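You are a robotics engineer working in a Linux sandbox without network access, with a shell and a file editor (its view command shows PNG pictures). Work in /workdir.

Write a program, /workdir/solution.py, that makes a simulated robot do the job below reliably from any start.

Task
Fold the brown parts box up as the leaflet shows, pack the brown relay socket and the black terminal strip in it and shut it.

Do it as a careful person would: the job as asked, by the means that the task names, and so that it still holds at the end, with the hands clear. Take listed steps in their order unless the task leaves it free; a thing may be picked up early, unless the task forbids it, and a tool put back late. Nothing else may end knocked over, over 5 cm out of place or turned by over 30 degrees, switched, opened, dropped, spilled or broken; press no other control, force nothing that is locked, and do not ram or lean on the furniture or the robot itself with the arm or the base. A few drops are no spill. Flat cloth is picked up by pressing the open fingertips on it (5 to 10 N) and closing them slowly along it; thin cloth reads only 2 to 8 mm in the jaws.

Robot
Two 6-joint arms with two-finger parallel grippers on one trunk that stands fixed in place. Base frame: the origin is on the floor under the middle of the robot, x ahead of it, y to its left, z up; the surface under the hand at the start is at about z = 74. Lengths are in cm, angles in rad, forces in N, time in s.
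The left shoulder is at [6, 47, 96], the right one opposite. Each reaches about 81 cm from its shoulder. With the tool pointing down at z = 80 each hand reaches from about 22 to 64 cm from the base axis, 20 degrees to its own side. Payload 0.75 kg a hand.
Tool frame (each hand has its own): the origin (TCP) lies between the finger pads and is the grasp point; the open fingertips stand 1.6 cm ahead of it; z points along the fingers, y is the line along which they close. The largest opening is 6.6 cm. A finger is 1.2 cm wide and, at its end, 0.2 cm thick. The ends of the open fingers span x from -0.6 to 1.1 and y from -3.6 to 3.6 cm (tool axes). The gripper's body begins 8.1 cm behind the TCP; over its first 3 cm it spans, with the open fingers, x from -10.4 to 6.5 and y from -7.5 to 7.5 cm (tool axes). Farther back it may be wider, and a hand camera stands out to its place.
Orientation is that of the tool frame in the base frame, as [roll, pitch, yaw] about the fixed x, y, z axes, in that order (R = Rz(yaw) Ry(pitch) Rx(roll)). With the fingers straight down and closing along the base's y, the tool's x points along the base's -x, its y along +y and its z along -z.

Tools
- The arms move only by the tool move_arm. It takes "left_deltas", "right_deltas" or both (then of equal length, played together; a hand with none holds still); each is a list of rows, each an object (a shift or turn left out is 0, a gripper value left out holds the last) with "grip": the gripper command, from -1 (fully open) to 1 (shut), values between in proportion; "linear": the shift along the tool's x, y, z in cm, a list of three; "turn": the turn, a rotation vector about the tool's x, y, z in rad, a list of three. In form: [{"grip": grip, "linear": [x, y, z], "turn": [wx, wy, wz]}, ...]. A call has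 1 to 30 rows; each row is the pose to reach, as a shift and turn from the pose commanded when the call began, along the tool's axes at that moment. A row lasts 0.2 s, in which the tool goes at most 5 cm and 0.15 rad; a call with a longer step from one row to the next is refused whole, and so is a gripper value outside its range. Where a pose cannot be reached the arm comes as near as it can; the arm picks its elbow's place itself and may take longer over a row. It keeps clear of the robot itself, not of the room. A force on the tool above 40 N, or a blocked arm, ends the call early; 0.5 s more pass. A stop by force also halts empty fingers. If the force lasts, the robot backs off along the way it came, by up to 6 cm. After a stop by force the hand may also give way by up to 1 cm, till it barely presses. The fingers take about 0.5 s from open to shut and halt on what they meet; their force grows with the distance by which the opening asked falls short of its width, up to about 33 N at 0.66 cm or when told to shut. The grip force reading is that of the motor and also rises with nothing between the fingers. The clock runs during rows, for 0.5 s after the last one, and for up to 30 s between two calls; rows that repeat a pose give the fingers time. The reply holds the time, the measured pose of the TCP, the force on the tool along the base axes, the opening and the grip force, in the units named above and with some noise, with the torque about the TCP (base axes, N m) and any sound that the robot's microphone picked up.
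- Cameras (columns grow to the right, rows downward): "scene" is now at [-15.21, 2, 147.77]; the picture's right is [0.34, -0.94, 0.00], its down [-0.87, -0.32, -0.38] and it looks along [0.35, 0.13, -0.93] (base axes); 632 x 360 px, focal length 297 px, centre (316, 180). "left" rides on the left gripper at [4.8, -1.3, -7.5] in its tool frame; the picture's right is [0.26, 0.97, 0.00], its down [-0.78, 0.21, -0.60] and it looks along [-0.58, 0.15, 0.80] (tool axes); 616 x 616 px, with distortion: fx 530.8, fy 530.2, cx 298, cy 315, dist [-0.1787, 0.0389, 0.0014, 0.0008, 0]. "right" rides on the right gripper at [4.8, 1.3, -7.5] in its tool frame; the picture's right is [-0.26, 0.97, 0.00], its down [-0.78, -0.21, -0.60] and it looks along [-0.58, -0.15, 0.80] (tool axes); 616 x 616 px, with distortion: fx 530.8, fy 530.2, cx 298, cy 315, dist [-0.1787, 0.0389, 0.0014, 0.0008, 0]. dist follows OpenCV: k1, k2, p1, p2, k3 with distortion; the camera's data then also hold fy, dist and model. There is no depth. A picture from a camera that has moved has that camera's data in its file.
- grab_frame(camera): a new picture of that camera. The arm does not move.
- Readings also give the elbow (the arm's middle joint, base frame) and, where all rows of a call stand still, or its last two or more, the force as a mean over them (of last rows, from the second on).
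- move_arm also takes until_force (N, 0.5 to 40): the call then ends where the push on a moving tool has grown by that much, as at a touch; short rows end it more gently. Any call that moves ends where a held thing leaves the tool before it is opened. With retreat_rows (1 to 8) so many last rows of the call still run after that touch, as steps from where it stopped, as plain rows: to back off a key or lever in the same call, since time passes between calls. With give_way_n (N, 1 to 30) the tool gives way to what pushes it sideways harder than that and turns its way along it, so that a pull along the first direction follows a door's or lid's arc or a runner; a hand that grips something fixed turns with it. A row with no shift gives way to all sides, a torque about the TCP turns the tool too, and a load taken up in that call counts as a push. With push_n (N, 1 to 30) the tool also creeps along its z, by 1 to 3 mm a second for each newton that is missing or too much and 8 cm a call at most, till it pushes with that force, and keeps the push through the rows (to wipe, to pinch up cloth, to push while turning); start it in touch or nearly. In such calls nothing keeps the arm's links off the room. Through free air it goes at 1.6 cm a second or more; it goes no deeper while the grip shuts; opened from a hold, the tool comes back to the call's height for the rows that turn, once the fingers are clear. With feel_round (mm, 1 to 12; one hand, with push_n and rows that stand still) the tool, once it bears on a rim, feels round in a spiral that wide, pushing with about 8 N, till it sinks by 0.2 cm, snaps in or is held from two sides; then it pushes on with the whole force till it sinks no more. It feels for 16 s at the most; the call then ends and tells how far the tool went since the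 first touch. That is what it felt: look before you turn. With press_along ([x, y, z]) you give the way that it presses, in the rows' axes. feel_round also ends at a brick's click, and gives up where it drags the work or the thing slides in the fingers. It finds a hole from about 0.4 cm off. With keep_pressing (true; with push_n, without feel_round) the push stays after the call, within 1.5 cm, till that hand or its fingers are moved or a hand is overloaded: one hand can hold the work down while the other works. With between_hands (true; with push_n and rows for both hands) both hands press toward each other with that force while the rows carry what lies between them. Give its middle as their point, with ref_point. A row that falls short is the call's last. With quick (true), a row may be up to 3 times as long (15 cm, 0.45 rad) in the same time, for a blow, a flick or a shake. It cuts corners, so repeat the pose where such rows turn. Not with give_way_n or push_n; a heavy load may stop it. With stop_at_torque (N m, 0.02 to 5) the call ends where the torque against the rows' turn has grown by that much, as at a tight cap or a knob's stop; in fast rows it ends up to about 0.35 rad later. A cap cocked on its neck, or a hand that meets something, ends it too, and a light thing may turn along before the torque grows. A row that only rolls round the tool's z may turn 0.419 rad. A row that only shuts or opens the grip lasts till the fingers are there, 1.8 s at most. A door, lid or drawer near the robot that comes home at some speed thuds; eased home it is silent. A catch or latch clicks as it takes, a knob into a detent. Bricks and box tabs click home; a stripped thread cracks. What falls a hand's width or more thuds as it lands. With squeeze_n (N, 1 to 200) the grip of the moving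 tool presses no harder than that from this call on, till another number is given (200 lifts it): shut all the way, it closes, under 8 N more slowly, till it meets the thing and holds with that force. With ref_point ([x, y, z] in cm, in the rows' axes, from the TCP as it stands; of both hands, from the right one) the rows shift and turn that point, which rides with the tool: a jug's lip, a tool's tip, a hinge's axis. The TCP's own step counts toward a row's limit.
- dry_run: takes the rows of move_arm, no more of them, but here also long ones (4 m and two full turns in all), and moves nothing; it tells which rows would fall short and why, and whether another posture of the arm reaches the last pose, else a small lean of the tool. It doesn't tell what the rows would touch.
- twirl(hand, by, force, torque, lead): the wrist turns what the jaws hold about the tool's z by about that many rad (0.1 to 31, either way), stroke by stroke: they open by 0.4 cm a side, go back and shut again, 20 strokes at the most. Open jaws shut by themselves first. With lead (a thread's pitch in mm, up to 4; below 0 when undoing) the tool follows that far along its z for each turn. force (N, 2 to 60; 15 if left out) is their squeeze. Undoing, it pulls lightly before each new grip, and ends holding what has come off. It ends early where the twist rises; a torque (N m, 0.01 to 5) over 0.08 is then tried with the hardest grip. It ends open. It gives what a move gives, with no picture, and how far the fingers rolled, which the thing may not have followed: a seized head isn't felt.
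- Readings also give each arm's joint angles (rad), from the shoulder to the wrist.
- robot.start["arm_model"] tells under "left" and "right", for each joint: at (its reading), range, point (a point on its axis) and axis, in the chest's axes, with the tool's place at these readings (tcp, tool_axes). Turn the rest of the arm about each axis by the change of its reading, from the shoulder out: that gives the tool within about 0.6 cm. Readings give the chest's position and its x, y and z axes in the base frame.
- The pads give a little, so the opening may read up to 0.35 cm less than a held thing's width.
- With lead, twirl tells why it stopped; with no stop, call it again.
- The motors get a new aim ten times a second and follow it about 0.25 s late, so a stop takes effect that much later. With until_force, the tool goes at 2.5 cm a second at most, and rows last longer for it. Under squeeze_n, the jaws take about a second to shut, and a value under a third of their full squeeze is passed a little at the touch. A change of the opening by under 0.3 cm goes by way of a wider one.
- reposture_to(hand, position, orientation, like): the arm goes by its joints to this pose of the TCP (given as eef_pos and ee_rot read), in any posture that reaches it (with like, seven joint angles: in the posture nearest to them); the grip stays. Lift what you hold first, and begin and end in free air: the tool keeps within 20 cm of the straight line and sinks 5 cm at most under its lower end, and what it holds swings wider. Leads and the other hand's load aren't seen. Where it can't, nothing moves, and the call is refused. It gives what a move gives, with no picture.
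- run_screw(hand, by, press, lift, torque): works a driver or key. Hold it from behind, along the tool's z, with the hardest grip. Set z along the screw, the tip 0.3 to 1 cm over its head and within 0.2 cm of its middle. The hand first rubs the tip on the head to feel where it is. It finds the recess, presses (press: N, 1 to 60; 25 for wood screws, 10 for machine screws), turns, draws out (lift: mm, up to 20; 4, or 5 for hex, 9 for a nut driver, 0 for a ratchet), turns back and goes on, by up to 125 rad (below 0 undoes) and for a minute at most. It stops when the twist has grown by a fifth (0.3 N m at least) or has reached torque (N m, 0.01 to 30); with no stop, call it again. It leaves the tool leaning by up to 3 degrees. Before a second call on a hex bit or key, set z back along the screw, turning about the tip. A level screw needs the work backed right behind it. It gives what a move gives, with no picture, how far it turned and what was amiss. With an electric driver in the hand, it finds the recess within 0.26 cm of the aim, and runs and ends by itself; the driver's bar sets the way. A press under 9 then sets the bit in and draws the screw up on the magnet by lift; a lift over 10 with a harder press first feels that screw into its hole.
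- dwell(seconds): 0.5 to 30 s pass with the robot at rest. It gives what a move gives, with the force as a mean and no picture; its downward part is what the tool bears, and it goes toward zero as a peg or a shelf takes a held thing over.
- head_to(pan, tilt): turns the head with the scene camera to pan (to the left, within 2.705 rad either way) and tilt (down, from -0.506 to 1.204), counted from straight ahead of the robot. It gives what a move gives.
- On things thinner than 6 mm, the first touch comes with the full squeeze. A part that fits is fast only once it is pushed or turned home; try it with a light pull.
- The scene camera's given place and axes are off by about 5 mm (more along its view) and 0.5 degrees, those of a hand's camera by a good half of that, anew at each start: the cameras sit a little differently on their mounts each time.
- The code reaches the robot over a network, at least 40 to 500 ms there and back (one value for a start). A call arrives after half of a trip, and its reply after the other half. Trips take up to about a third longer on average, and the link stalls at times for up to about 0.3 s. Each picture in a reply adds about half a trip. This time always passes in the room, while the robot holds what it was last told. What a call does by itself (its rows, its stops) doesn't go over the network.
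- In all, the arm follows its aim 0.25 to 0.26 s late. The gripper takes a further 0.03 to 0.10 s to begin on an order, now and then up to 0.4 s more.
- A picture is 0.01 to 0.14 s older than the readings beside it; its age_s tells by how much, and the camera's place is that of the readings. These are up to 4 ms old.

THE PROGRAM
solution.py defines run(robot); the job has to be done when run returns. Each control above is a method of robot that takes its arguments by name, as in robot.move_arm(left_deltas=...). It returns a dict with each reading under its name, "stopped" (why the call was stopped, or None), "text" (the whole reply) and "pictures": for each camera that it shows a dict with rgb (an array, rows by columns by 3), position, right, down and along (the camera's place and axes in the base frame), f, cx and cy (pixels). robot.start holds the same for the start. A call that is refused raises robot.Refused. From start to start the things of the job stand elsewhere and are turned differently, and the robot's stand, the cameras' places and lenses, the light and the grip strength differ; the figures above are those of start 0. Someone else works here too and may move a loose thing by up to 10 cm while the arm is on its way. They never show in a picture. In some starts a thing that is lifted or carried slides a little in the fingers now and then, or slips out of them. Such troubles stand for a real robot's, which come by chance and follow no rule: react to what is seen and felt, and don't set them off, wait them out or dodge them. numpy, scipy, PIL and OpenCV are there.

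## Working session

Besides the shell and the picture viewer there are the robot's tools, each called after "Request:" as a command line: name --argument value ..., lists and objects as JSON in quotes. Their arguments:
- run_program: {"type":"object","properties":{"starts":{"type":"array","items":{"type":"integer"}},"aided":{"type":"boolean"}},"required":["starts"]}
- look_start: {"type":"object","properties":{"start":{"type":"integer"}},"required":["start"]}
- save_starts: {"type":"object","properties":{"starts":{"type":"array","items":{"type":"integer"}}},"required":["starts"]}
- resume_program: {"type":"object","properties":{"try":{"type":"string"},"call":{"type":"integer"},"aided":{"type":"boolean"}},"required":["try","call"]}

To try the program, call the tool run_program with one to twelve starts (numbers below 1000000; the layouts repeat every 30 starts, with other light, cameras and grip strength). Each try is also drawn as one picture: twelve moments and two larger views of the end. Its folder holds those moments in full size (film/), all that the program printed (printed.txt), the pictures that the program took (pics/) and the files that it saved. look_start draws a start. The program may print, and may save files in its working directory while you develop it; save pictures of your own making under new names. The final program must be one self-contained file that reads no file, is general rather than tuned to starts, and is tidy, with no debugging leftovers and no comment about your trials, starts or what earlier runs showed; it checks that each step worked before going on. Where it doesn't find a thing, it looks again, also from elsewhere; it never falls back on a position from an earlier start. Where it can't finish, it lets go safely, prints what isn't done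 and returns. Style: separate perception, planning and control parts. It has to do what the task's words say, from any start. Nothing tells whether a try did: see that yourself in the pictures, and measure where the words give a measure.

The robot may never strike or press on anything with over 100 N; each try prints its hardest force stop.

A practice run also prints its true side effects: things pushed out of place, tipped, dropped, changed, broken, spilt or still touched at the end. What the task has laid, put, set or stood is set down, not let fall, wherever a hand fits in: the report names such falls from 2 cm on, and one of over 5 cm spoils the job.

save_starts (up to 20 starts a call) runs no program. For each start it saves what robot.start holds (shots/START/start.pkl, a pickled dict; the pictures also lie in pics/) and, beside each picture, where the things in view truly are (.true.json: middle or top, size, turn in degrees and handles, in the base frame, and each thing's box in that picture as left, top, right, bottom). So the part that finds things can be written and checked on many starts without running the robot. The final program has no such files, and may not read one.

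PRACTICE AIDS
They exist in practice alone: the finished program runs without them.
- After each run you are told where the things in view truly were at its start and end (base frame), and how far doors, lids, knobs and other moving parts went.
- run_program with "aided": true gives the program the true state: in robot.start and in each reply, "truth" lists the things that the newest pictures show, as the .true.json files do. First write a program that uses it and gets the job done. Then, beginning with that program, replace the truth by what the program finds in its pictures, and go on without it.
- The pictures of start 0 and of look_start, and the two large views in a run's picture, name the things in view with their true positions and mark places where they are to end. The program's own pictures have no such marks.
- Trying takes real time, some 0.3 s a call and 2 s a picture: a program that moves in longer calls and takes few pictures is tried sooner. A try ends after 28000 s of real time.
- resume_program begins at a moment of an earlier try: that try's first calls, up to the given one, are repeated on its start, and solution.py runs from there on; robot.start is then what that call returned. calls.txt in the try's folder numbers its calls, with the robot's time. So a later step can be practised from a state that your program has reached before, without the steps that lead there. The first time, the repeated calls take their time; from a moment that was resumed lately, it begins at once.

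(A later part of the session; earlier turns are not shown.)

```bash
cd /workdir && cat src/d_control.py; sed -n 1,250p src/e_job.py
```

```text
# ======================================================================
# Control
# ======================================================================

class Arm:
    """One arm. Its commands lead the wanted pose by the joints' sag and friction and by the wanted force."""

    STIFFNESS = np.array([85, 220, 220, 25, 55, 10]) * 100.0       # N cm / rad
    SAG = np.array([0, 2.5, 2.3, 10, 7.5, 0]) * 1e-3               # rad per N m of the arm's weight
    FRICTION = np.array([4.5, 4, 9.5, 2.5, 2.5, 6]) * 1e-3         # rad
    LOAD_FRICTION = np.array([0, 1.15, 0, 2, 1.2, 0]) * 1e-3       # rad per N m
    BLOCKED = 0.9                                                  # cm of lag that friction alone does not explain

    def __init__(self, body, name):
        self.body, self.name = body, name
        self.nominal = self.kin = Kinematics(body.reading['arm_model'][name])
        self.way = Way(NONE, np.eye(3), OPEN)
        self.q, self.command = None, None
        self.lead, self.trim = np.zeros(6), np.zeros(6)

    def read(self, key):
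        return self.body.reading[f'{self.name}_{key}']

    def measured_joints(self):
        rot = Rotation.from_euler('xyz', self.read('ee_rot')).as_matrix()
        return self.nominal.inverse(np.array(self.read('eef_pos')), rot, np.array(self.read('joint angles'))[JOINTS])[0]

    def measured(self):
        return Way(*self.kin.forward(self.measured_joints())[:2], self.read('finger_gap'))

    def sync(self):
        """Command the present pose outright, so that the rows that follow have a known origin; False if that was stopped."""
        self.q = self.measured_joints()
        self.way = self.measured().but(gap=self.way.gap)
        self.lead, self.trim = np.zeros(6), np.zeros(6)
        pos, rot, _ = self.nominal.forward(self.q - self.SAG * self.kin.weight(self.q))
        self.command = Way(pos, rot, self.way.gap)
        try:
            self.body.note(self.body.robot.reposture_to(
                hand=self.name, position=pos.tolist(), orientation=Rotation.from_matrix(rot).as_euler('xyz').tolist(),
                like=self.read('joint angles')))
            return not self.body.reading['stopped']
        except self.body.robot.Refused:
            self.command = Way(*self.nominal.forward(self.q)[:2], self.way.gap)
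            return True

    def calibrate(self, offsets):
        self.kin = Kinematics(self.nominal.model, offsets)
        self.way = Way(*self.kin.forward(self.q)[:2], self.way.gap, self.way.force)

    def solve(self, rows):
        """Joint angles along rows, or None if one of them is out of reach."""
        q, path = self.q, []
        for way in rows:
            q, reached = self.kin.inverse(way.pos, way.rot, q)
            if not reached:
                return None
            path.append(q)
        return path

    def dead_band(self, weight):
        return self.FRICTION + self.LOAD_FRICTION * np.abs(weight)

    def aim(self, way, q):
        """The pose to command so that the joints come to q and the fingertips exert the way's force."""
        weight = self.kin.weight(q)
        band = self.dead_band(weight)
        self.lead = np.clip(self.lead + 3 * (q - self.q), -band, band)
        self.trim = self.trim * np.exp(-np.abs(q - self.q) / 0.15)
        self.way, self.q = way, q
        jac = self.kin.forward(q)[2]
        torque = jac[:3].T @ way.force + jac[3:].T @ np.cross(1.6 * way.rot[:, 2], way.force)
        aim = q + self.lead + self.trim - self.SAG * weight + torque / self.STIFFNESS
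        return Way(*self.nominal.forward(np.clip(aim, *self.kin.limits.T))[:2], way.gap)

    def deltas(self, aims):
        pos, rot = self.command.pos, self.command.rot
        self.command = aims[-1]
        return [{'grip': float(np.clip(1 - 2 * aim.gap / OPEN, -1, 1)), 'linear': (rot.T @ (aim.pos - pos)).tolist(),
                 'turn': log_rot(rot.T @ aim.rot).tolist()} for aim in aims]

    def go(self, *ways, step=3.5, rest=0, **options):
        rows = interpolate(self.way, ways, step)
        self.body.play({self: rows + rows[-1:] * rest}, **options)

    def route(self, way):
        """Rows to a far pose, along a straight line in joint space."""
        goal = self.kin.posture(way.pos, way.rot)
        if goal is None:
            raise Trouble(f'the {self.name} hand cannot reach')
        fine = [self.kin.forward(q)[:2] for q in np.linspace(self.q, goal, 21)]
        pace = max(max(np.linalg.norm(b[0] - a[0]) / 3.8, np.linalg.norm(log_rot(a[1].T @ b[1])) / 0.135)
                   for a, b in zip(fine, fine[1:]))
        count = max(1, math.ceil(20 * max(pace, np.abs(goal - self.q).max() / 20 / 0.25)))
        return [Way(*self.kin.forward(q)[:2], way.gap) for q in np.linspace(self.q, goal, count + 1)[1:]]

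    def travel(self, way, *then, step=3.5):
        self.body.play({self: self.route(way) + interpolate(way, then, step)})

    def lag(self):
        return np.linalg.norm(self.measured().pos - self.way.pos)

    def settle(self, tolerance=0.15):
        """Take out what the joints' friction has left of the way."""
        for _ in range(3):
            if not tolerance < self.lag() < self.BLOCKED:
                return
            miss = self.q - self.measured_joints()
            miss[np.abs(miss) < 0.001] = 0
            edge = 0.8 * self.dead_band(self.kin.weight(self.q)) * np.sign(miss)
            stuck = (edge - self.lead) * miss > 0
            self.trim += np.where(stuck, 0.5, 1) * miss
            self.lead = np.where(stuck, edge, self.lead)
            self.go(self.way)

    def press(self, way, force, **options):
        """Come down on what lies at way and bear on it with that force."""
        touch = way.but(-0.15 * UP, force=NONE)
        self.go(touch, touch, way.but(force=-force * UP), step=0.5, rest=1, **options)
        for _ in range(8):
            height, borne = self.measured().pos[2] - self.way.pos[2], self.read('wrist_force')[2] > 0.3 * force
            if abs(height) > 0.15 or not borne:
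                self.go(self.way.but(shift=(height if borne else min(height, -0.3)) * UP))
            if borne and height > -0.04 * force:
                return
        raise Trouble(f'the {self.name} hand found nothing to press on')

    def lift(self, by=9):
        """Come off what the hand bears on, if it does."""
        if self.way.force.any():
            self.go(self.way.but(0.6 * UP, force=NONE), self.way.but(by * UP, force=NONE))


class Body:
    """The robot with both arms; plays rows and keeps the last readings."""

    def __init__(self, robot):
        self.robot, self.reading, self.clicks = robot, robot.start, 0
        self.left, self.right = Arm(self, 'left'), Arm(self, 'right')
        self.sync()

    def note(self, reply):
        self.reading = reply
        self.clicks += reply['text'].count('click')

    def sync(self):
        for _ in range(3):
            if all([self.left.sync(), self.right.sync()]):
                return

    def play(self, rows, patient=True, **options):
        """Play rows for one hand or both. They go on where card has left the jaws or, once, the other hand was jolted."""
        count = max(len(r) for r in rows.values())
        rows = {arm: r + r[-1:] * (count - len(r)) for arm, r in rows.items()}
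        joints = {arm: arm.solve(r) for arm, r in rows.items()}
        for arm in rows:
            if joints[arm] is None:
                raise Trouble(f'the {arm.name} hand cannot reach')
        aims, source = {arm: [arm.command] for arm in rows}, []
        for k in range(count):
            goal = {arm: arm.aim(rows[arm][k], joints[arm][k]) for arm in rows}
            steps = np.array([distance(aims[arm][-1], goal[arm]) for arm in rows]) / (4.9, 0.147)
            parts = max(1, math.ceil(steps.max()))
            source += [k] * parts
            for arm in rows:
                aims[arm] += between(aims[arm][-1], goal[arm], parts)
        for k in range(0, len(source), 30):
            deltas = {f'{arm.name}_deltas': arm.deltas(aims[arm][k + 1:k + 31]) for arm in rows}
            try:
                self.note(self.robot.move_arm(**deltas, **options))
                stopped, text = self.reading['stopped'], self.reading['text']
            except self.robot.Refused as refusal:
                stopped = text = str(refusal)
            if stopped or 'out of reach' in text:
                idle = {arm: arm.way for arm in (self.left, self.right) if arm not in rows}
                self.sync()
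                for arm, way in idle.items():
                    arm.go(way)
                row = stopped and re.search(r'row (\d+)', stopped)
                jolt = row and patient and any(f'{arm.name} hand' in stopped for arm in idle)
                if jolt or row and 'left the tool' in stopped:
                    done = source[min(len(source) - 1, k + int(row.group(1)))]
                    rest = {arm: interpolate(arm.way, r[done:], 3.8) for arm, r in rows.items()}
                    return self.play(rest, patient=patient and not jolt, **options)
                raise Trouble(f'a move ended early: {stopped or "out of reach"}')

    def both(self, left, right, step=3.5, **options):
        self.play({self.left: interpolate(self.left.way, left, step),
                   self.right: interpolate(self.right.way, right, step)}, **options)

    def travel(self, left, right):
        self.play({self.left: self.left.route(left), self.right: self.right.route(right)})

    def wait(self, seconds):
        self.note(self.robot.dwell(seconds=seconds))


# ======================================================================
# The job: each step acts, looks whether it worked, and is tried again if not
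# ======================================================================

def around(box, name, width, step):
    return {name: (box.folds[name] - width, box.folds[name] + width, step)}


class Job:
    def __init__(self, robot):
        self.body, self.eyes = Body(robot), Eyes()
        self.left, self.right = self.body.left, self.body.right
        self.box = self.places = None
        self.calibrated = self.locked = self.jammed = False
        self.doubts, self.packed = [], []      # creases that the present step changes; places of the parts in the box

    def steps(self):
        """(what it is, the action, the test that it is done, tries) in the leaflet's order."""
        steps = [('finding the blank', self.survey, lambda: self.places, 3),
                 ('lining the blank up', self.calibrate, lambda: self.calibrated, 4)]
        for side in (FAR, NEAR):
            steps += [('raising a side', partial(self.raise_side, side), partial(self.is_folded, ('side', side), 86), 6)]
        for side in (NEAR, FAR):
            steps += [('turning the ears in', partial(self.turn_ears, side), partial(self.ears_in, side), 4)]
        steps += [('raising the front wall', self.raise_front, partial(self.is_folded, 'front', 22), 4),
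                  ('rolling the inner wall over', self.roll_inner, lambda: self.locked, 6),
                  ('raising the back wall', self.raise_back, lambda: self.lid_angle() > 45, 4)]
        steps += self.lid_steps()
        for count in (1, 2):
            steps += [('packing a part', self.pack, lambda count=count: len(self.packed) >= count, 6)]
        return steps + [('shutting the lid', self.shut, lambda: self.box.folds['back'] > 80 and self.lid_angle() > 170, 3)]

    def lid_steps(self):
        return [*[('folding a wing', partial(self.fold_wing, side), partial(self.is_folded, ('wing', side), 85), 4) for side in (NEAR, FAR)],
                ('folding the flap', self.fold_flap, partial(self.is_folded, 'flap', 40), 4)]

    def is_folded(self, name, least):
        return self.box.folds[name] >= least

    def work(self, what, act, done, tries):
        for attempt in range(tries):
            try:
                act(attempt)
            except Trouble as trouble:
                print(f'{what}: {trouble}')
                self.withdraw()
                self.review()
            if done():
                return
        raise Trouble(what)

    # ------------------------------------------------------------------ looking

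    def look(self, camera):
        picture = self.body.robot.grab_frame(camera=camera)['pictures'][camera]
        if camera == 'scene':
            return self.eyes.view(camera, picture)
        arm = getattr(self.body, camera)
        return self.eyes.view(camera, picture, arm.nominal, arm.measured_joints(), arm.read('finger_gap'))

    def observe(self, *doubts, hand=None):
        views = [self.look('scene')] + ([self.look(hand.name)] if hand else [])
        box = track(self.box, views, doubts)
        if box is None:
            raise Trouble('the box does not look as it should')
        self.box = box

    def confirm(self, *doubts, hand=None):
        """Look once more with the hands in place, before they touch."""
        before = self.box
        self.observe(*doubts, hand=hand)
        if np.linalg.norm(self.box.origin - before.origin) > 1.6 or abs(wrap(self.box.heading - before.heading)) > 6:
            raise Trouble('the box has been moved')

    def expect(self, folds):
        self.box = self.box.folded(folds)

    def review(self):
        """After a trouble: look at all the creases that the present step may have changed."""
        if self.box:
            try:
                self.observe(*self.doubts)
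            except Trouble as trouble:
                print(trouble)

    def survey(self, attempt):
        self.body.robot.head_to(pan=(0, 0.3, -0.3)[attempt], tilt=0.9)
        self.body.travel(REST['left'], REST['right'])
        view = self.look('scene')
        box = track(locate(Box(40, -10, 0), view, 40, np.arange(-180, 180, 4)), [view], [])
        if box is None:
            raise Trouble('it is not in sight')
        self.box, self.places = box, Places(Surroundings(view, box))

    def calibrate(self, attempt):
        self.bring(*self.places.side[FAR], tolerance=1.5)
        self.body.travel(REST['left'], REST['right'])
        self.observe()
        before, views = self.box, []
        for arm in (self.right, self.left):
            for way in survey_ways(before, arm.name):
                if feasible(arm.kin, way):
                    arm.travel(way)
                    views.append(self.look(arm.name))
            arm.travel(REST[arm.name])
        views.append(self.look('scene'))
        if agreement(before, views[-1:])[0] < 0.88:
            raise Trouble('the blank has been moved')
        self.box = self.eyes.calibrate(before, views)
        if agreement(self.box, views[:-1])[0] < 0.85:
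            raise Trouble('the cameras do not agree')
        for arm in (self.left, self.right):
            arm.calibrate(self.eyes.errors[arm.name][6:])
        self.places, self.calibrated = Places(Surroundings(views[-1], self.box)), True

    # ------------------------------------------------------------------ holding and moving the box

    def withdraw(self):
        """Let go and take both hands clear, last the one that holds the box down."""
        for arm in sorted((self.right, self.left), key=lambda arm: arm.way.force.any()):
            try:
                loose = arm.way.but(UP * (arm.way.force[2] < -8), min(OPEN, arm.read('finger_gap') + 1.2), NONE)
                arm.go(loose, squeeze_n=200)
                if loose.tip()[2] < TABLE + 24:
                    self.back_off(arm)
                arm.travel(REST[arm.name])
            except Trouble as trouble:
                print(trouble)

    def back_off(self, arm):
        out = drawn_back(arm.way, 6)
        high = out.but(max(0, TABLE + 14 - out.tip()[2]) * UP + 0.15 * (arm.kin.shoulder - out.pos) * (1, 1, 0))
        arm.go(*next((ways for ways in ([out, high], [out]) if arm.solve(interpolate(arm.way, ways, 3.5))), [arm.way.but(7 * UP)]))

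    def hold(self, arm, way, force):
        arm.lift()
        arm.travel(way.but(8 * UP), way.but(0.8 * UP))
        arm.settle(0.3)
        arm.press(way, force)

    def is_at(self, goal, tolerance):
        return np.linalg.norm(self.box.origin - goal.origin) < tolerance and abs(wrap(self.box.heading - goal.heading)) < 3 * tolerance

    def bring(self, x, y, tolerance=1.0):
        """Put the box in a place, by whichever hold its state allows."""
        goal = self.box.placed(x, y, SQUARE)
        for _ in range(3):
            if self.is_at(goal, tolerance):
                return
            if self.locked:
                self.carry(self.left, wall_grips, goal)
            elif self.box.folds['side', FAR] > 60:
                self.carry(self.right, side_grips, goal)
            else:
                self.drag(goal, tolerance)
            self.observe()
        if not self.is_at(goal, 1.5 * tolerance):
            raise Trouble('the box did not come to its place')

    def drag(self, goal, tolerance):
        goal, ways = drag_ways({'left': self.left.kin, 'right': self.right.kin}, self.box, goal)
        ways = dict(zip((self.left, self.right), ways))
        self.body.travel(*[way.but(7 * UP) for way in ways.values()])
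        self.confirm()
        for arm, way in ways.items():
            arm.go(way.but(2 * UP))
            arm.press(way.but(0.8 * UP), 9)
        for _ in range(4):
            count = 2 + math.ceil(max(np.linalg.norm(goal.origin - self.box.origin) / 1.3, abs(wrap(goal.heading - self.box.heading)) / 3))
            self.body.play({arm: drag_path(arm.way, self.box, goal, count) for arm in ways})
            self.box = self.box.placed(goal.x, goal.y, goal.heading)
            self.observe()
            if self.is_at(goal, 0.6 * tolerance) or not self.is_at(goal, 4):
                break
        self.body.both(*[[arm.way.but(0.6 * UP, force=NONE), arm.way.but(9 * UP, force=NONE)] for arm in ways])

    def take(self, arm, grips, goal):
        """Pinch the box and slide it to the goal; the hand stays shut on it."""
        start = grips(arm.kin, self.box, goal)[0]
        arm.lift()
        arm.travel(start.but(7 * UP))
        self.confirm()
        start, end = grips(arm.kin, self.box, goal)
        arm.go(start.but(7 * UP), start)
        arm.settle(0.25)
        arm.go(start.but(gap=0))
        arm.go(end.but(gap=0), step=2)
        arm.settle(0.2)
        self.box = self.box.placed(goal.x, goal.y, goal.heading)

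    def let_go(self, arm):
        arm.go(arm.way.but(gap=3), arm.way.but(7 * UP, 3))

    def carry(self, arm, grips, goal):
        self.clear(self.left if arm is self.right else self.right)
        self.take(arm, grips, goal)
        self.let_go(arm)

    def clear(self, arm):
        """Take a hand off the box and out of the other's way."""
        arm.lift()
        if np.linalg.norm(arm.way.pos - self.box.origin) < 27:
            way = bearing(self.box, 26, 0, self.box.U, 25, OPEN).but(13 * UP) if arm is self.left else REST['right']
            arm.travel(way if feasible(arm.kin, way) else REST[arm.name])

    # ------------------------------------------------------------------ sides and ears

    def raise_side(self, side, attempt):
        name = ('side', side)
        ears = [{('ear', side, end): (-76, 20, 3)} for end in (FRONT, BACK)]
        self.doubts = [{name: (0, 104, 2)}, *ears]
        self.bring(*self.places.side[side])
        self.clear(self.left)
        if self.box.folds[name] < 8:
            self.prise(side, (2.5, 3.2, 1.8, 3.7, 1.2, 2.8)[attempt])
        self.right.travel(SidePlan(self.box, side).at(6.7, 6.5))
        self.confirm({name: (0, 104, 2)}, hand=self.right)
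        if self.box.folds[name] < 6:
            raise Trouble('it has sprung flat again')
        self.fold_over(side, 8 + 6 * (self.box.folds[name] > 60))
        self.expect({name: 92, ('ear', side, FRONT): -35, ('ear', side, BACK): -35})
        self.observe({name: (0, 104, 2)}, *ears, hand=self.right)

    def prise(self, side, tilt):
        arm = self.right
        arm.travel(SidePlan(self.box, side).straddle(tilt).but(6 * UP))
        self.confirm(hand=arm)
        plan = SidePlan(self.box, side)
        down = plan.straddle(tilt)
        arm.go(down.but(0.8 * UP))
        arm.settle()
        arm.press(down.but(0.1 * UP), 15)
        arm.go(arm.way.but(gap=4.88), squeeze_n=12)
        way, pivot = arm.way, arm.measured().tip(-plan.out)
        for angles in ((0, 0.4, 0.8, 1.2, 1.6, 2, 2.5, 3, 3.7, 4.5, 6, 8, 11), np.linspace(15, 36, 6)):
            if arm.read('finger_gap') > 5.05:
                arm.go(*plan.prise(way, pivot, angles), step=1)
        caught = arm.read('finger_gap') > 5.05
        arm.go(arm.way.but(0.4 * UP, force=NONE), arm.way.but(0.4 * UP, OPEN, NONE), rest=1)
        arm.go(arm.way.but(3 * UP), squeeze_n=200)
        self.expect({('side', side): 15 * caught})

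    def fold_over(self, side, seconds):
        plan, arm = SidePlan(self.box, side), self.right
        self.hold(self.left, plan.hold(self.left.kin), 20)
        self.left.go(self.left.way.but(force=self.left.way.force + 3 * plan.out))
        arm.go(plan.at(6.7, 5), plan.at(6.5, 0.45), step=1.5)
        arm.settle(0.2)
```

```bash
cd /workdir && sed -n 250,580p src/e_job.py; cat dev/rep.py
```

```text
        arm.settle(0.2)
        arm.go(*plan.rise(), step=1)
        arm.settle(0.2)
        for force in range(13, 21):
            angle = plan.angle(arm.measured())
            if angle > 153:
                break
            arm.go(plan.further(min(158, angle + 5), force), rest=5)
        self.body.wait(seconds)
        arm.go(*plan.leave())

    def ear_in(self, side, end):
        return self.box.folds['ear', side, end] >= (80 if end == FRONT else 84)

    def ears_in(self, side):
        return self.ear_in(side, FRONT) and self.ear_in(side, BACK)

    def turn_ears(self, side, attempt):
        arm = self.right
        self.doubts = [{('ear', side, end): (-76, 112, 3)} for end in (FRONT, BACK)]
        self.bring(*self.places.side[side])
        self.hold(self.left, bearing(self.box, 18.2, 0, self.box.U, 37, OPEN), 15)
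        for end in (BACK, FRONT):
            if not self.ear_in(side, end):
                plan = EarPlan(self.box, side, end)
                arm.travel(plan.at(plan.begin, 3).but(7 * UP))
                self.confirm(around(self.box, plan.name, 15, 3))
                plan = EarPlan(self.box, side, end)
                arm.go(plan.at(plan.begin, 3).but(7 * UP), plan.at(plan.begin, 3))
                arm.settle(0.25)
                arm.go(*plan.swing())
                self.body.wait((6 if end == FRONT else 12) + 5 * attempt)
                arm.go(*plan.leave())
                self.expect({plan.name: 88})
        arm.travel(overhead(self.box))
        self.observe(around(self.box, ('side', side), 8, 2), *self.doubts, hand=arm)

    # ------------------------------------------------------------------ the double front wall

    def raise_front(self, attempt):
        left, right = self.left, self.right
        self.doubts = [{'front': (0, 80, 3)}]
        self.clear(left)
        self.take(right, side_grips, self.box.placed(*self.places.front, SQUARE))
        self.observe()
        plan, grip = FrontPlan(self.box), right.way
        outside = plan.under(3.6, 12.8)
        left.travel(outside.but(8 * UP), outside)
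        left.settle(0.2)
        right.go(plan.tilted(grip), step=1)
        right.settle(0.2)
        left.go(plan.under(4.5, 10.2), plan.under(7), step=1)
        right.go(grip, step=1)
        left.go(*map(plan.under, range(12, 83, 7)), step=2)
        self.body.wait(2)
        left.go(*map(plan.under, (70, 60, 50)), drawn_back(plan.under(45), 6))
        self.expect({'front': 42})
        self.clear(left)
        self.observe(*self.doubts)
        if self.box.folds['front'] >= 22:
            goal = self.box.placed(*self.places.roll, SQUARE)
            right.go(grip.but(goal.origin - self.box.origin), step=2)
            right.settle(0.2)
            self.box = self.box.placed(goal.x, goal.y, self.box.heading)
        self.let_go(right)
        self.observe(*self.doubts)

    def roll_inner(self, attempt):
        left = self.left
        self.doubts = [{'front': (20, 95, 5), 'top': (0, 90, 10)}, {'inner': (0, 90, 6)}]
        self.bring(*self.places.roll, tolerance=1.3)
        self.hold(self.right, bearing(self.box, -4.5, 0, self.box.U, -28, 0.8), 12)
        left.travel(FrontPlan(self.box).approach().but(5 * UP + 2 * self.box.U))
        self.confirm(around(self.box, 'front', 12, 3), hand=left)
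        plan = FrontPlan(self.box)
        if self.box.folds['front'] < 84:
            left.go(plan.approach())
            left.settle(0.2)
            left.go(*plan.raise_wall(), step=0.8)
            left.go(*plan.roll(), step=0.6)
            self.close_wall(plan)
        self.expect({'front': 90, 'top': 90, 'inner': 90})
        for w in (1, 5, -3):
            top = plan.flat_on_top(w)
            left.go(top.but(2.5 * UP), top.but(0.6 * UP))
            left.settle()
            left.press(top, 18 + attempt)
            self.body.wait(5)
            left.lift(3)
            if self.body.clicks >= 2:
                break
        left.go(wall_grips(left.kin, self.box, self.box)[0].but(8 * UP))
        self.observe({'front': (40, 95, 5)}, hand=left)
        if self.box.folds['front'] < 84:
            raise Trouble('it has sprung open')
        if not self.body.clicks and attempt < 4:
            raise Trouble('the tabs have not clicked home')
        self.locked = True
        self.expect({name: 90 for name in self.box.folds if name in ('front', 'top', 'inner') or name[0] in ('side', 'ear')})

    def close_wall(self, plan):
        """Pinch the inner wall shut against the front wall, rocking its tabs past the base."""
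        left = self.left
        left.go(plan.pinch(2.8, 0.9, 0, -3 * UP), step=0.4, rest=2)
        z = left.measured().tip()[2] - TABLE
        left.go(plan.pinch(2.3, z + 0.1), plan.pinch(1.5, z + 0.3, 2), step=1)
        left.go(left.way.but(gap=0), rest=3)
        for up, lean in ((0.7, 5), (0.5, -2), (0.7, 5), (0.5, -2)):
            if left.read('finger_gap') > 1.0:
                left.go(plan.pinch(1.1, z + up, lean).but(gap=0), rest=3)
        left.go(plan.pinch(0.9, z, -2, -10 * UP).but(gap=0), rest=3)
        closed = left.read('finger_gap') < 1.3
        left.go(plan.pinch(1.2, 1.0), plan.pinch(1.8, 1.0).but(0.3 * self.box.U), rest=1)
        if not closed:
            raise Trouble('the inner wall has jammed')
        left.go(left.way.but(gap=2.5), left.way.but(7 * UP, 2.5))

    # ------------------------------------------------------------------ back wall, wings and flap

    def hold_wall(self):
        if not self.left.way.force.any():
            self.left.travel(ledge(self.box, 7, 12))
            self.confirm()
            self.left.go(ledge(self.box, 7, 8), ledge(self.box, 6.6, 6.6))
            self.left.settle(0.25)
            self.left.press(ledge(self.box, 6.6, 5.9), 14)

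    def lid_doubts(self):
        return [around(self.box, 'back', 16, 4) | around(self.box, 'lid', 12, 4), {'flap': (-32, 56, 4)}]

    def raise_back(self, attempt):
        left, right = self.left, self.right
        self.doubts = [{'back': (0, 70, 5), 'lid': (0, 50, 5)}]
        self.clear(right)
        self.take(left, wall_grips, self.box.placed(*self.places.lid, SQUARE))
        self.observe()
        plan, grip = LidPlan(self.box), left.way
        outside = plan.under(3, OPEN).but(-6 * self.box.U)
        right.travel(outside.but(10 * UP), outside)
        left.go(plan.tilted(grip))
        right.go(plan.under(3, OPEN), step=1.5)
        left.go(grip)
        self.let_go(left)
        self.hold_wall()
        plan = LidPlan(self.box)
        right.go(*plan.raise_back(), step=2.5)
        self.body.wait(6)
        right.go(*plan.leave_back())
        self.expect({'back': 45, 'lid': 30})
        self.observe(*self.doubts)

    def swing(self, at, angles, gaps, seconds):
        """Pinch a panel at the first angle, hold it at the second and let it go at the third; gaps are for there and back."""
        arm, (begin, top, end) = self.right, angles
        arm.travel(drawn_back(at(begin, 4), 6), at(begin, 4))
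        arm.settle(0.25)
        arm.go(at(begin, gaps[0]))
        arm.go(*[at(a, gaps[0]) for a in arc(begin, top)])
        self.body.wait(seconds)
        arm.go(*[at(a, gaps[1]) for a in arc(top, end)])
        arm.go(at(end, 2.8), rest=2)
        arm.go(drawn_back(arm.way, 6))

    def fold_wing(self, side, attempt):
        name = ('wing', side)
        self.doubts = [*self.lid_doubts(), {name: (-10, 110, 3)}]
        self.bring(*self.places.lid, tolerance=1.5)
        self.hold_wall()
        self.swing(partial(LidPlan(self.box).wing, side), (self.box.folds[name], 157, 102), (0, 0), 25)
        self.expect({name: 91})
        self.observe(*self.doubts, hand=self.right)

    def fold_flap(self, attempt):
        self.doubts = self.lid_doubts()
        self.bring(*self.places.lid, tolerance=1.5)
        self.hold_wall()
        self.swing(LidPlan(self.box).flap, (self.box.folds['flap'], 108, 66), (0.33, 1.4), 2 + 4 * attempt)
        self.expect({'flap': 54, 'back': 56 - self.box.folds['lid']})
        self.observe(*self.doubts)

    # ------------------------------------------------------------------ packing and shutting

    def loose_parts(self, camera, centre, half, scale):
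        """The parts that a camera sees outside the box, those on the board first; notes those inside."""
        parts = find_parts(self.look(camera), centre, half, scale)
        inside = [(part.foot - self.box.origin) @ self.box.rot for part in parts if self.box.holds(part.foot)]
        self.packed = max(inside, self.packed, key=len)
        parts = [part for part in parts
                 if np.linalg.norm((part.foot - self.left.kin.shoulder)[:2]) < 76 and not self.box.holds(part.foot)]
        return sorted(parts, key=lambda part: (-part.foot[2], np.linalg.norm(part.foot - self.box.origin)))

    def search(self):
        """What the left hand's camera finds on a round over the table."""
        for spot in search_spots(self.box):
            ways = viewpoints_over(self.left.kin, spot)
            if ways and len(self.packed) < 2:
                self.left.travel(ways[-1])
                yield from self.loose_parts('left', spot, 14, 8)

    def examine(self, part):
        """The part as the left hand's camera shows it from close by, or None if it is none."""
        for way in viewpoints_over(self.left.kin, part.foot)[:3]:
            self.left.travel(way)
            for seen in find_parts(self.look('left'), part.foot, 11, 12):
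                if 3.9 < seen.size[0] < 6 and 1.5 < seen.size[1] < 5.4 and np.linalg.norm(seen.foot - part.foot) < 3:
                    return seen
        return None

    def withdraw_gently(self):
        self.left.lift()
        self.body.travel(REST['left'], REST['right'])

    def pack(self, attempt):
        left = self.left
        self.doubts = self.lid_doubts()
        self.bring(*self.places.lid, tolerance=1.5)
        self.withdraw_gently()
        self.observe()
        parts = self.loose_parts('scene', (45, 10), 42, 4)
        part = len(self.packed) < 2 and next(filter(None, map(self.examine, chain(parts, self.search()))), None)
        if len(self.packed) >= 2:
            return
        if not part:
            raise Trouble('no part is in sight')
        w = -3.4 if self.packed and self.packed[0][1] > 0 else 3.4
        plan = PackPlan(left.kin, self.box, part, [p for p in parts if np.linalg.norm(p.foot - part.foot) > 3], w)
        left.travel(plan.grip.but(6 * UP), plan.grip.but(2.5 * UP))
        left.settle()
        if not is_there(self.look('left'), part):
            raise Trouble('the part has been moved')
        left.go(plan.grip, step=1.5)
        if left.lag() > left.BLOCKED:
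            raise Trouble('a finger has landed on the part')
        left.settle()
        left.go(left.way.but(gap=0), squeeze_n=25, rest=2)
        width = left.read('finger_gap')
        if not 1.3 < width < 5.8:
            left.go(plan.grip, squeeze_n=200)
            raise Trouble('the part is not in the jaws')
        low, over = plan.carry()
        for ways in ([left.way.but(2.8 * UP)], [low], over):
            left.go(*ways, step=2.5)
            if left.read('finger_gap') < width - 1.2:
                raise Trouble('the part has slipped out')
        left.go(plan.drop.but(0.8 * UP), step=1.5)
        left.settle(0.25)
        left.go(plan.drop.but(force=-2 * UP), step=0.4, rest=1)
        loose = left.way.but(gap=min(OPEN, width + 1.0), force=NONE)
        left.go(loose, rest=2, squeeze_n=200)
        left.go(drawn_back(loose, 3), drawn_back(loose, 3).but(8 * UP))
        self.packed.append(np.array([0, w, 0]))

    def lid_angle(self):
        """From 0, flat on the table, to 180, shut."""
        return self.box.folds['back'] + self.box.folds['lid']

    def shut(self, attempt):
        if self.jammed:
            for step in self.lid_steps():
                self.work(*step)
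        self.doubts = [{'back': (10, 95, 5), 'lid': (15, 100, 5)}, {'flap': (0, 96, 6)}]
        self.observe(*self.lid_doubts())
        self.bring(*self.places.lid, tolerance=1.5)
        self.hold_wall()
        if self.lid_angle() < 88:
            self.right.travel(*ShutPlan(self.box).ease_side(3 + attempt))
            self.right.travel(REST['right'])
        self.confirm()
        self.lower_lid()
        plan = ShutPlan(self.box)
        self.tuck_flap(plan, 3 + attempt)
        self.press_lid(plan)

    def lower_lid(self):
        right, plan = self.right, ShutPlan(self.box)
        right.travel(*plan.approach())
        right.go(*plan.raise_back(), step=1)
        right.go(*plan.lower_lid(), step=0.5)
        self.jammed = right.lag() > right.BLOCKED
        if self.jammed:
            raise Trouble('the wings do not go in')
        right.settle()
        self.expect({'back': 90, 'lid': 61})
        self.observe(*self.lid_doubts())

    def tuck_flap(self, plan, push):
        left, U = self.left, self.box.U
        horn, cradle = plan.bend_flap()
        left.go(left.way.but(0.5 * UP, force=NONE), left.way.but(1.5 * UP + 4.5 * U, force=NONE), horn[0].but(1.5 * U))
        self.body.both(horn, cradle, step=1.5)
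        self.body.both(*plan.guide_flap(push), step=0.3)
        for force in range(10, 23, 3):
            self.right.go(plan.cradle(78, force, 1), rest=2)
            self.expect({'lid': 77, 'flap': 100})
            self.observe({'back': (82, 90, 4), 'lid': (58, 94, 3)})
            if self.lid_angle() > 165:
                return
        raise Trouble('the flap does not go in')

    def press_lid(self, plan):
        left, right = self.left, self.right
        self.body.both([left.way.but(1.5 * self.box.U + 0.8 * UP, force=NONE), ledge(self.box, 11, 9, 0)],
                       [plan.cradle(80, 7)], step=1.5)
        right.go(plan.cradle(85, 7), plan.cradle(90, 7), step=0.5, rest=2)
        self.expect({'lid': 90, 'flap': 90})
        top = ledge(self.box, 4.5, 5.9, 0)
        left.go(top.but(4 * UP), top.but(UP))
        left.press(top, 10)
        self.body.wait(15)
        right.go(drawn_back(right.way, 6))
        self.withdraw_gently()
        self.body.wait(4)
        self.observe(*self.doubts)


def run(robot):
    job = Job(robot)
    steps = job.steps()
    for index, step in enumerate(steps):
        try:
            job.work(*step)
        except Trouble:
            job.withdraw()
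            print('Not done:', ', '.join(dict.fromkeys(what for what, *_ in steps[index:])))
            return
    print('The box is folded, packed and shut.')
import sys; sys.path.insert(0,'/workdir/dev')
from st import *
for d in sorted(glob.glob(f'/workdir/runs/{sys.argv[1]}_start*')):
    run=os.path.basename(d); R=[r for r in records(run) if r['kind']=='look']; r=R[-1]
    if not r['true']: continue
    b=Box(*r['true']); out=[]
    shut=[x for x in R if 'shut' in x['where']]
    x=shut[0] if shut else r; bb=Box(*x['true'])
    for k,t in x['T'].items():
        if 'socket' in k or 'strip' in k:
            p=(np.array(t['centre'])-bb.origin)@bb.rot; out.append(f"{k[6:9]}({p[0]:.1f},{p[1]:.1f},{p[2]:.1f},t{t.get('tilt',0)})")
    print(run[4:],*out,*[f'{short(k)}{b.folds[k]:.0f}' for k in ('front','top','inner','back','lid','flap',('wing',1),('wing',-1))])
```

```bash
cd /workdir && for d in runs/066_*; do echo "== $d"; grep -v "^ *look\|^ *#" $d/log.txt | grep -i "trouble\|: \|INJ" | cut -c1-170 | head -12; done 2>/dev/null | head -120; ls runs/066_start34; sed -n 1,30p runs/066_start34/log.txt | cut -c1-220
```

```text
== runs/066_start31
   {'side': {-1: (34.5, -19.0), 1: (40.3, -19.0)}, 'front': (32.0, -19.0), 'roll': (31.0, -10.0), 'lid': (35.5, -10.0)}
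  >>[199] roll_inner stopped in row 11 (left hand): the held thing left the tool; the commanded pose is now the measured one
  >>[203] roll_inner stopped in row 1 (left hand): the held thing left the tool; the commanded pose is now the measured one
  >>[215] roll_inner heard: click, click
INJECTED weak wing -1
!! packing a part: the part has been moved
!! shutting the lid: the wings do not go in
== runs/066_start34
  >>[15] drag<bring stopped in row 4 (right hand): the force on the tool passed its limit at 40 N (the readings are from after the stop); the commanded pose is now the me
!! lining the blank up: a move ended early: stopped in row 4 (right hand): the force on the tool passed its limit at 40 N (the readings are from after the stop); the comm
   {'side': {-1: (34.5, -19.0), 1: (40.3, -19.0)}, 'front': (32.0, -19.0), 'roll': (31.0, -10.0), 'lid': (35.5, -10.0)}
  >>[222] roll_inner stopped in row 11 (left hand): the held thing left the tool; the commanded pose is now the measured one
  >>[226] roll_inner stopped in row 1 (left hand): the held thing left the tool; the commanded pose is now the measured one
  >>[241] roll_inner heard: click, click
== runs/066_start41
   {'side': {-1: (34.5, -19.0), 1: (40.3, -19.0)}, 'front': (32.0, -19.0), 'roll': (31.0, -10.0), 'lid': (35.5, -10.0)}
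  >>[171] turn_ears stopped in row 28 (right hand): the held thing left the tool; the commanded pose is now the measured one
  >>[210] roll_inner stopped in row 11 (left hand): the held thing left the tool; the commanded pose is now the measured one
  >>[215] close_wall<roll_inner stopped in row 3 (left hand): the held thing left the tool; the commanded pose is now the measured one
  >>[226] roll_inner heard: click, click
!! shutting the lid: the flap does not go in
== runs/066_start43
   {'side': {-1: (34.5, -19.0), 1: (40.3, -19.0)}, 'front': (32.0, -19.0), 'roll': (31.0, -10.0), 'lid': (35.5, -10.0)}
!! raising a side: it has sprung flat again
  >>[220] roll_inner stopped in row 11 (left hand): the held thing left the tool; the commanded pose is now the measured one
  >>[225] close_wall<roll_inner stopped in row 4 (left hand): the held thing left the tool; the commanded pose is now the measured one
  >>[235] close_wall<roll_inner heard: click, click
INJECTED weak wing -1
!! shutting the lid: the wings do not go in
== runs/066_start44
   {'side': {-1: (34.5, -19.0), 1: (40.3, -19.0)}, 'front': (32.0, -19.0), 'roll': (31.0, -10.0), 'lid': (35.5, -10.0)}
!! raising a side: it has sprung flat again
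  >>[232] roll_inner stopped in row 11 (left hand): the held thing left the tool; the commanded pose is now the measured one
  >>[233] roll_inner stopped (left hand): the held thing left the tool; the commanded pose is now the measured one
  >>[237] roll_inner stopped in row 1 (left hand): the held thing left the tool; the commanded pose is now the measured one
  >>[241] roll_inner stopped in row 1 (left hand): the held thing left the tool; the commanded pose is now the measured one
  >>[246] roll_inner stopped in row 1 (left hand): the held thing left the tool; the commanded pose is now the measured one
  >>[258] roll_inner heard: click, click
INJECTED weak wing -1
!! shutting the lid: the wings do not go in
== runs/066_start47
   {'side': {-1: (34.5, -19.0), 1: (40.3, -19.0)}, 'front': (32.0, -19.0), 'roll': (31.0, -10.0), 'lid': (35.5, -10.0)}
  >>[154] turn_ears stopped in row 5 (right hand): the held thing left the tool; the commanded pose is now the measured one
  >>[226] roll_inner stopped in row 11 (left hand): the held thing left the tool; the commanded pose is now the measured one
  >>[235] close_wall<roll_inner heard: click, click
== runs/066_start48
   {'side': {-1: (34.5, -19.0), 1: (40.3, -19.0)}, 'front': (32.0, -19.0), 'roll': (31.0, -10.0), 'lid': (35.5, -10.0)}
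  >>[149] turn_ears stopped in row 4 (right hand): the held thing left the tool; the commanded pose is now the measured one
  >>[183] turn_ears stopped in row 5 (right hand): the held thing left the tool; the commanded pose is now the measured one
  >>[223] roll_inner stopped in row 11 (left hand): the held thing left the tool; the commanded pose is now the measured one
  >>[224] roll_inner stopped (left hand): the held thing left the tool; the commanded pose is now the measured one
  >>[225] roll_inner stopped (left hand): the held thing left the tool; the commanded pose is now the measured one
  >>[229] roll_inner stopped in row 1 (left hand): the held thing left the tool; the commanded pose is now the measured one
  >>[233] roll_inner stopped in row 1 (left hand): the held thing left the tool; the commanded pose is now the measured one
  >>[245] roll_inner heard: click, click
== runs/066_start53
   {'side': {-1: (34.5, -19.0), 1: (40.3, -19.0)}, 'front': (32.0, -19.0), 'roll': (31.0, -10.0), 'lid': (35.5, -10.0)}
!! raising a side: it has sprung flat again
  >>[239] roll_inner stopped in row 11 (left hand): the held thing left the tool; the commanded pose is now the measured one
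  >>[240] roll_inner stopped (left hand): the held thing left the tool; the commanded pose is now the measured one
  >>[253] roll_inner heard: click, click
!! packing a part: the part has been moved
== runs/066_start54
   {'side': {-1: (34.5, -19.0), 1: (40.5, -19.0)}, 'front': (32.0, -19.0), 'roll': (31.0, -10.0), 'lid': (35.5, -10.0)}
  >>[136] turn_ears stopped in row 5 (right hand): the held thing left the tool; the commanded pose is now the measured one
  >>[201] roll_inner stopped in row 11 (left hand): the held thing left the tool; the commanded pose is now the measured one
  >>[213] roll_inner heard: click, click
== runs/066_start56
   {'side': {-1: (34.5, -19.0), 1: (40.3, -19.0)}, 'front': (32.0, -19.0), 'roll': (31.0, -10.0), 'lid': (35.5, -10.0)}
  >>[151] turn_ears stopped in row 4 (right hand): the held thing left the tool; the commanded pose is now the measured one
  >>[182] turn_ears stopped in row 28 (right hand): the held thing left the tool; the commanded pose is now the measured one
  >>[220] roll_inner stopped in row 11 (left hand): the held thing left the tool; the commanded pose is now the measured one
  >>[224] roll_inner stopped in row 1 (left hand): the held thing left the tool; the commanded pose is now the measured one
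  >>[236] roll_inner heard: click, click
== runs/066_start57
   {'side': {-1: (34.5, -19.0), 1: (40.3, -19.0)}, 'front': (32.0, -19.0), 'roll': (31.0, -10.0), 'lid': (35.5, -10.0)}
!! raising a side: it has sprung flat again
  >>[168] turn_ears stopped in row 25 (right hand): the held thing left the tool; the commanded pose is now the measured one
  >>[204] turn_ears stopped in row 22 (right hand): the held thing left the tool; the commanded pose is now the measured one
  >>[249] roll_inner stopped in row 11 (left hand): the held thing left the tool; the commanded pose is now the measured one
  >>[261] roll_inner heard: click, click
== runs/066_start59
   {'side': {-1: (34.5, -19.0), 1: (40.3, -19.0)}, 'front': (32.0, -22.5), 'roll': (31.0, -10.0), 'lid': (35.5, -10.0)}
  >>[160] turn_ears stopped in row 5 (right hand): the held thing left the tool; the commanded pose is now the measured one
  >>[203] roll_inner stopped in row 11 (left hand): the held thing left the tool; the commanded pose is now the measured one
  >>[215] roll_inner heard: click, click
calls.txt
film
film.png
log.pkl
log.txt
moves.txt
pics
printed.txt
solution.py
state_0.pkl
state_1.pkl
state_10.pkl
state_11.pkl
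state_12.pkl
state_13.pkl
state_14.pkl
state_2.pkl
state_3.pkl
state_4.pkl
state_5.pkl
state_6.pkl
state_7.pkl
state_8.pkl
state_9.pkl
== 0 finding the blank call 2 t2
== 1 lining the blank up call 5 t6
#7 t12 confirm<drag (31.4-0.69,-14.9+0.31,71-0.1) 
  >>[15] drag<bring stopped in row 4 (right hand): the force on the tool passed its limit at 40 N (the readings are from after the stop); the commanded pose is now the measured one
!! lining the blank up: a move ended early: stopped in row 4 (right hand): the force on the tool passed its limit at 40 N (the readings are from after the stop); the commanded pose is now the measured one
#24 t36 review (31.7-0.70,-14.9+0.31,71+0.5) 
#26 t41 confirm<drag (31.7-0.68,-14.9+0.33,71+0.6) 
#35 t53 drag<bring (36.0-0.62,-18.5+0.29,87+0.6) 
#37 t56 drag<bring (35.0-0.64,-19.4+0.27,90-0.3) 
#39 t58 bring<calibrate (35.0-0.67,-19.3+0.24,90-0.1) 
#41 t62 calibrate (35.0-0.67,-19.3+0.23,90-0.2) 
   scene [0.27 0.1  0.45] [0.38 0.15 0.05] []
   left [-0.26  0.01 -0.17] [-0.   -0.03 -0.08] [ 0.29  0.08 -0.43 -0.13 -0.    4.83]
   right [ 0.07  0.01 -0.12] [-0.11  0.07  0.07] [ 0.95  0.24 -0.24 -2.21 -0.31  1.85]
#74 t120 calibrated (35.0-0.04,-19.3-0.24,90-0.3) 
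   {'side': {-1: (34.5, -19.0), 1: (40.3, -19.0)}, 'front': (32.0, -19.0), 'roll': (31.0, -10.0), 'lid': (35.5, -10.0)}
== 2 raising a side call 74 t120
#77 t127 confirm<prise+r (35.0-0.04,-19.3-0.23,90-0.2) 
#90 t150 confirm<raise_side+r (34.6+0.01,-19.4-0.16,88+0.5) sF9-1
#102 t182 raise_side+r (34.2+0.04,-19.2-0.21,87-0.4) sF94-0 eFf-40+1 eFb-37-2
== 3 raising a side call 102 t182
#106 t190 confirm<take (34.2-0.01,-19.1-0.22,87-0.3) 
#111 t197 bring<raise_side (40.2+0.05,-18.6-0.16,89+0.4) 
#114 t200 confirm<prise+r (40.2+0.02,-18.6-0.12,89+0.5) 
#127 t223 confirm<raise_side+r (40.5+0.04,-18.6-0.20,89+0.3) sN14-1
#140 t252 raise_side+r (40.3-0.05,-18.3-0.18,89+0.8) sN94-0 eNf-38+1 eNb-36-2
== 4 turning the ears in call 140 t252
#147 t268 confirm<turn_ears (40.2-0.01,-18.2-0.19,90-0.3) eNb-36+1
#153 t298 confirm<turn_ears (40.2+0.02,-18.1-0.22,90-0.2) eNf-38-3 sN84+9
#161 t323 turn_ears+r (40.1+0.04,-18.0-0.22,90-0.1) sN86+0 eNf87-0 eNb85-0
```

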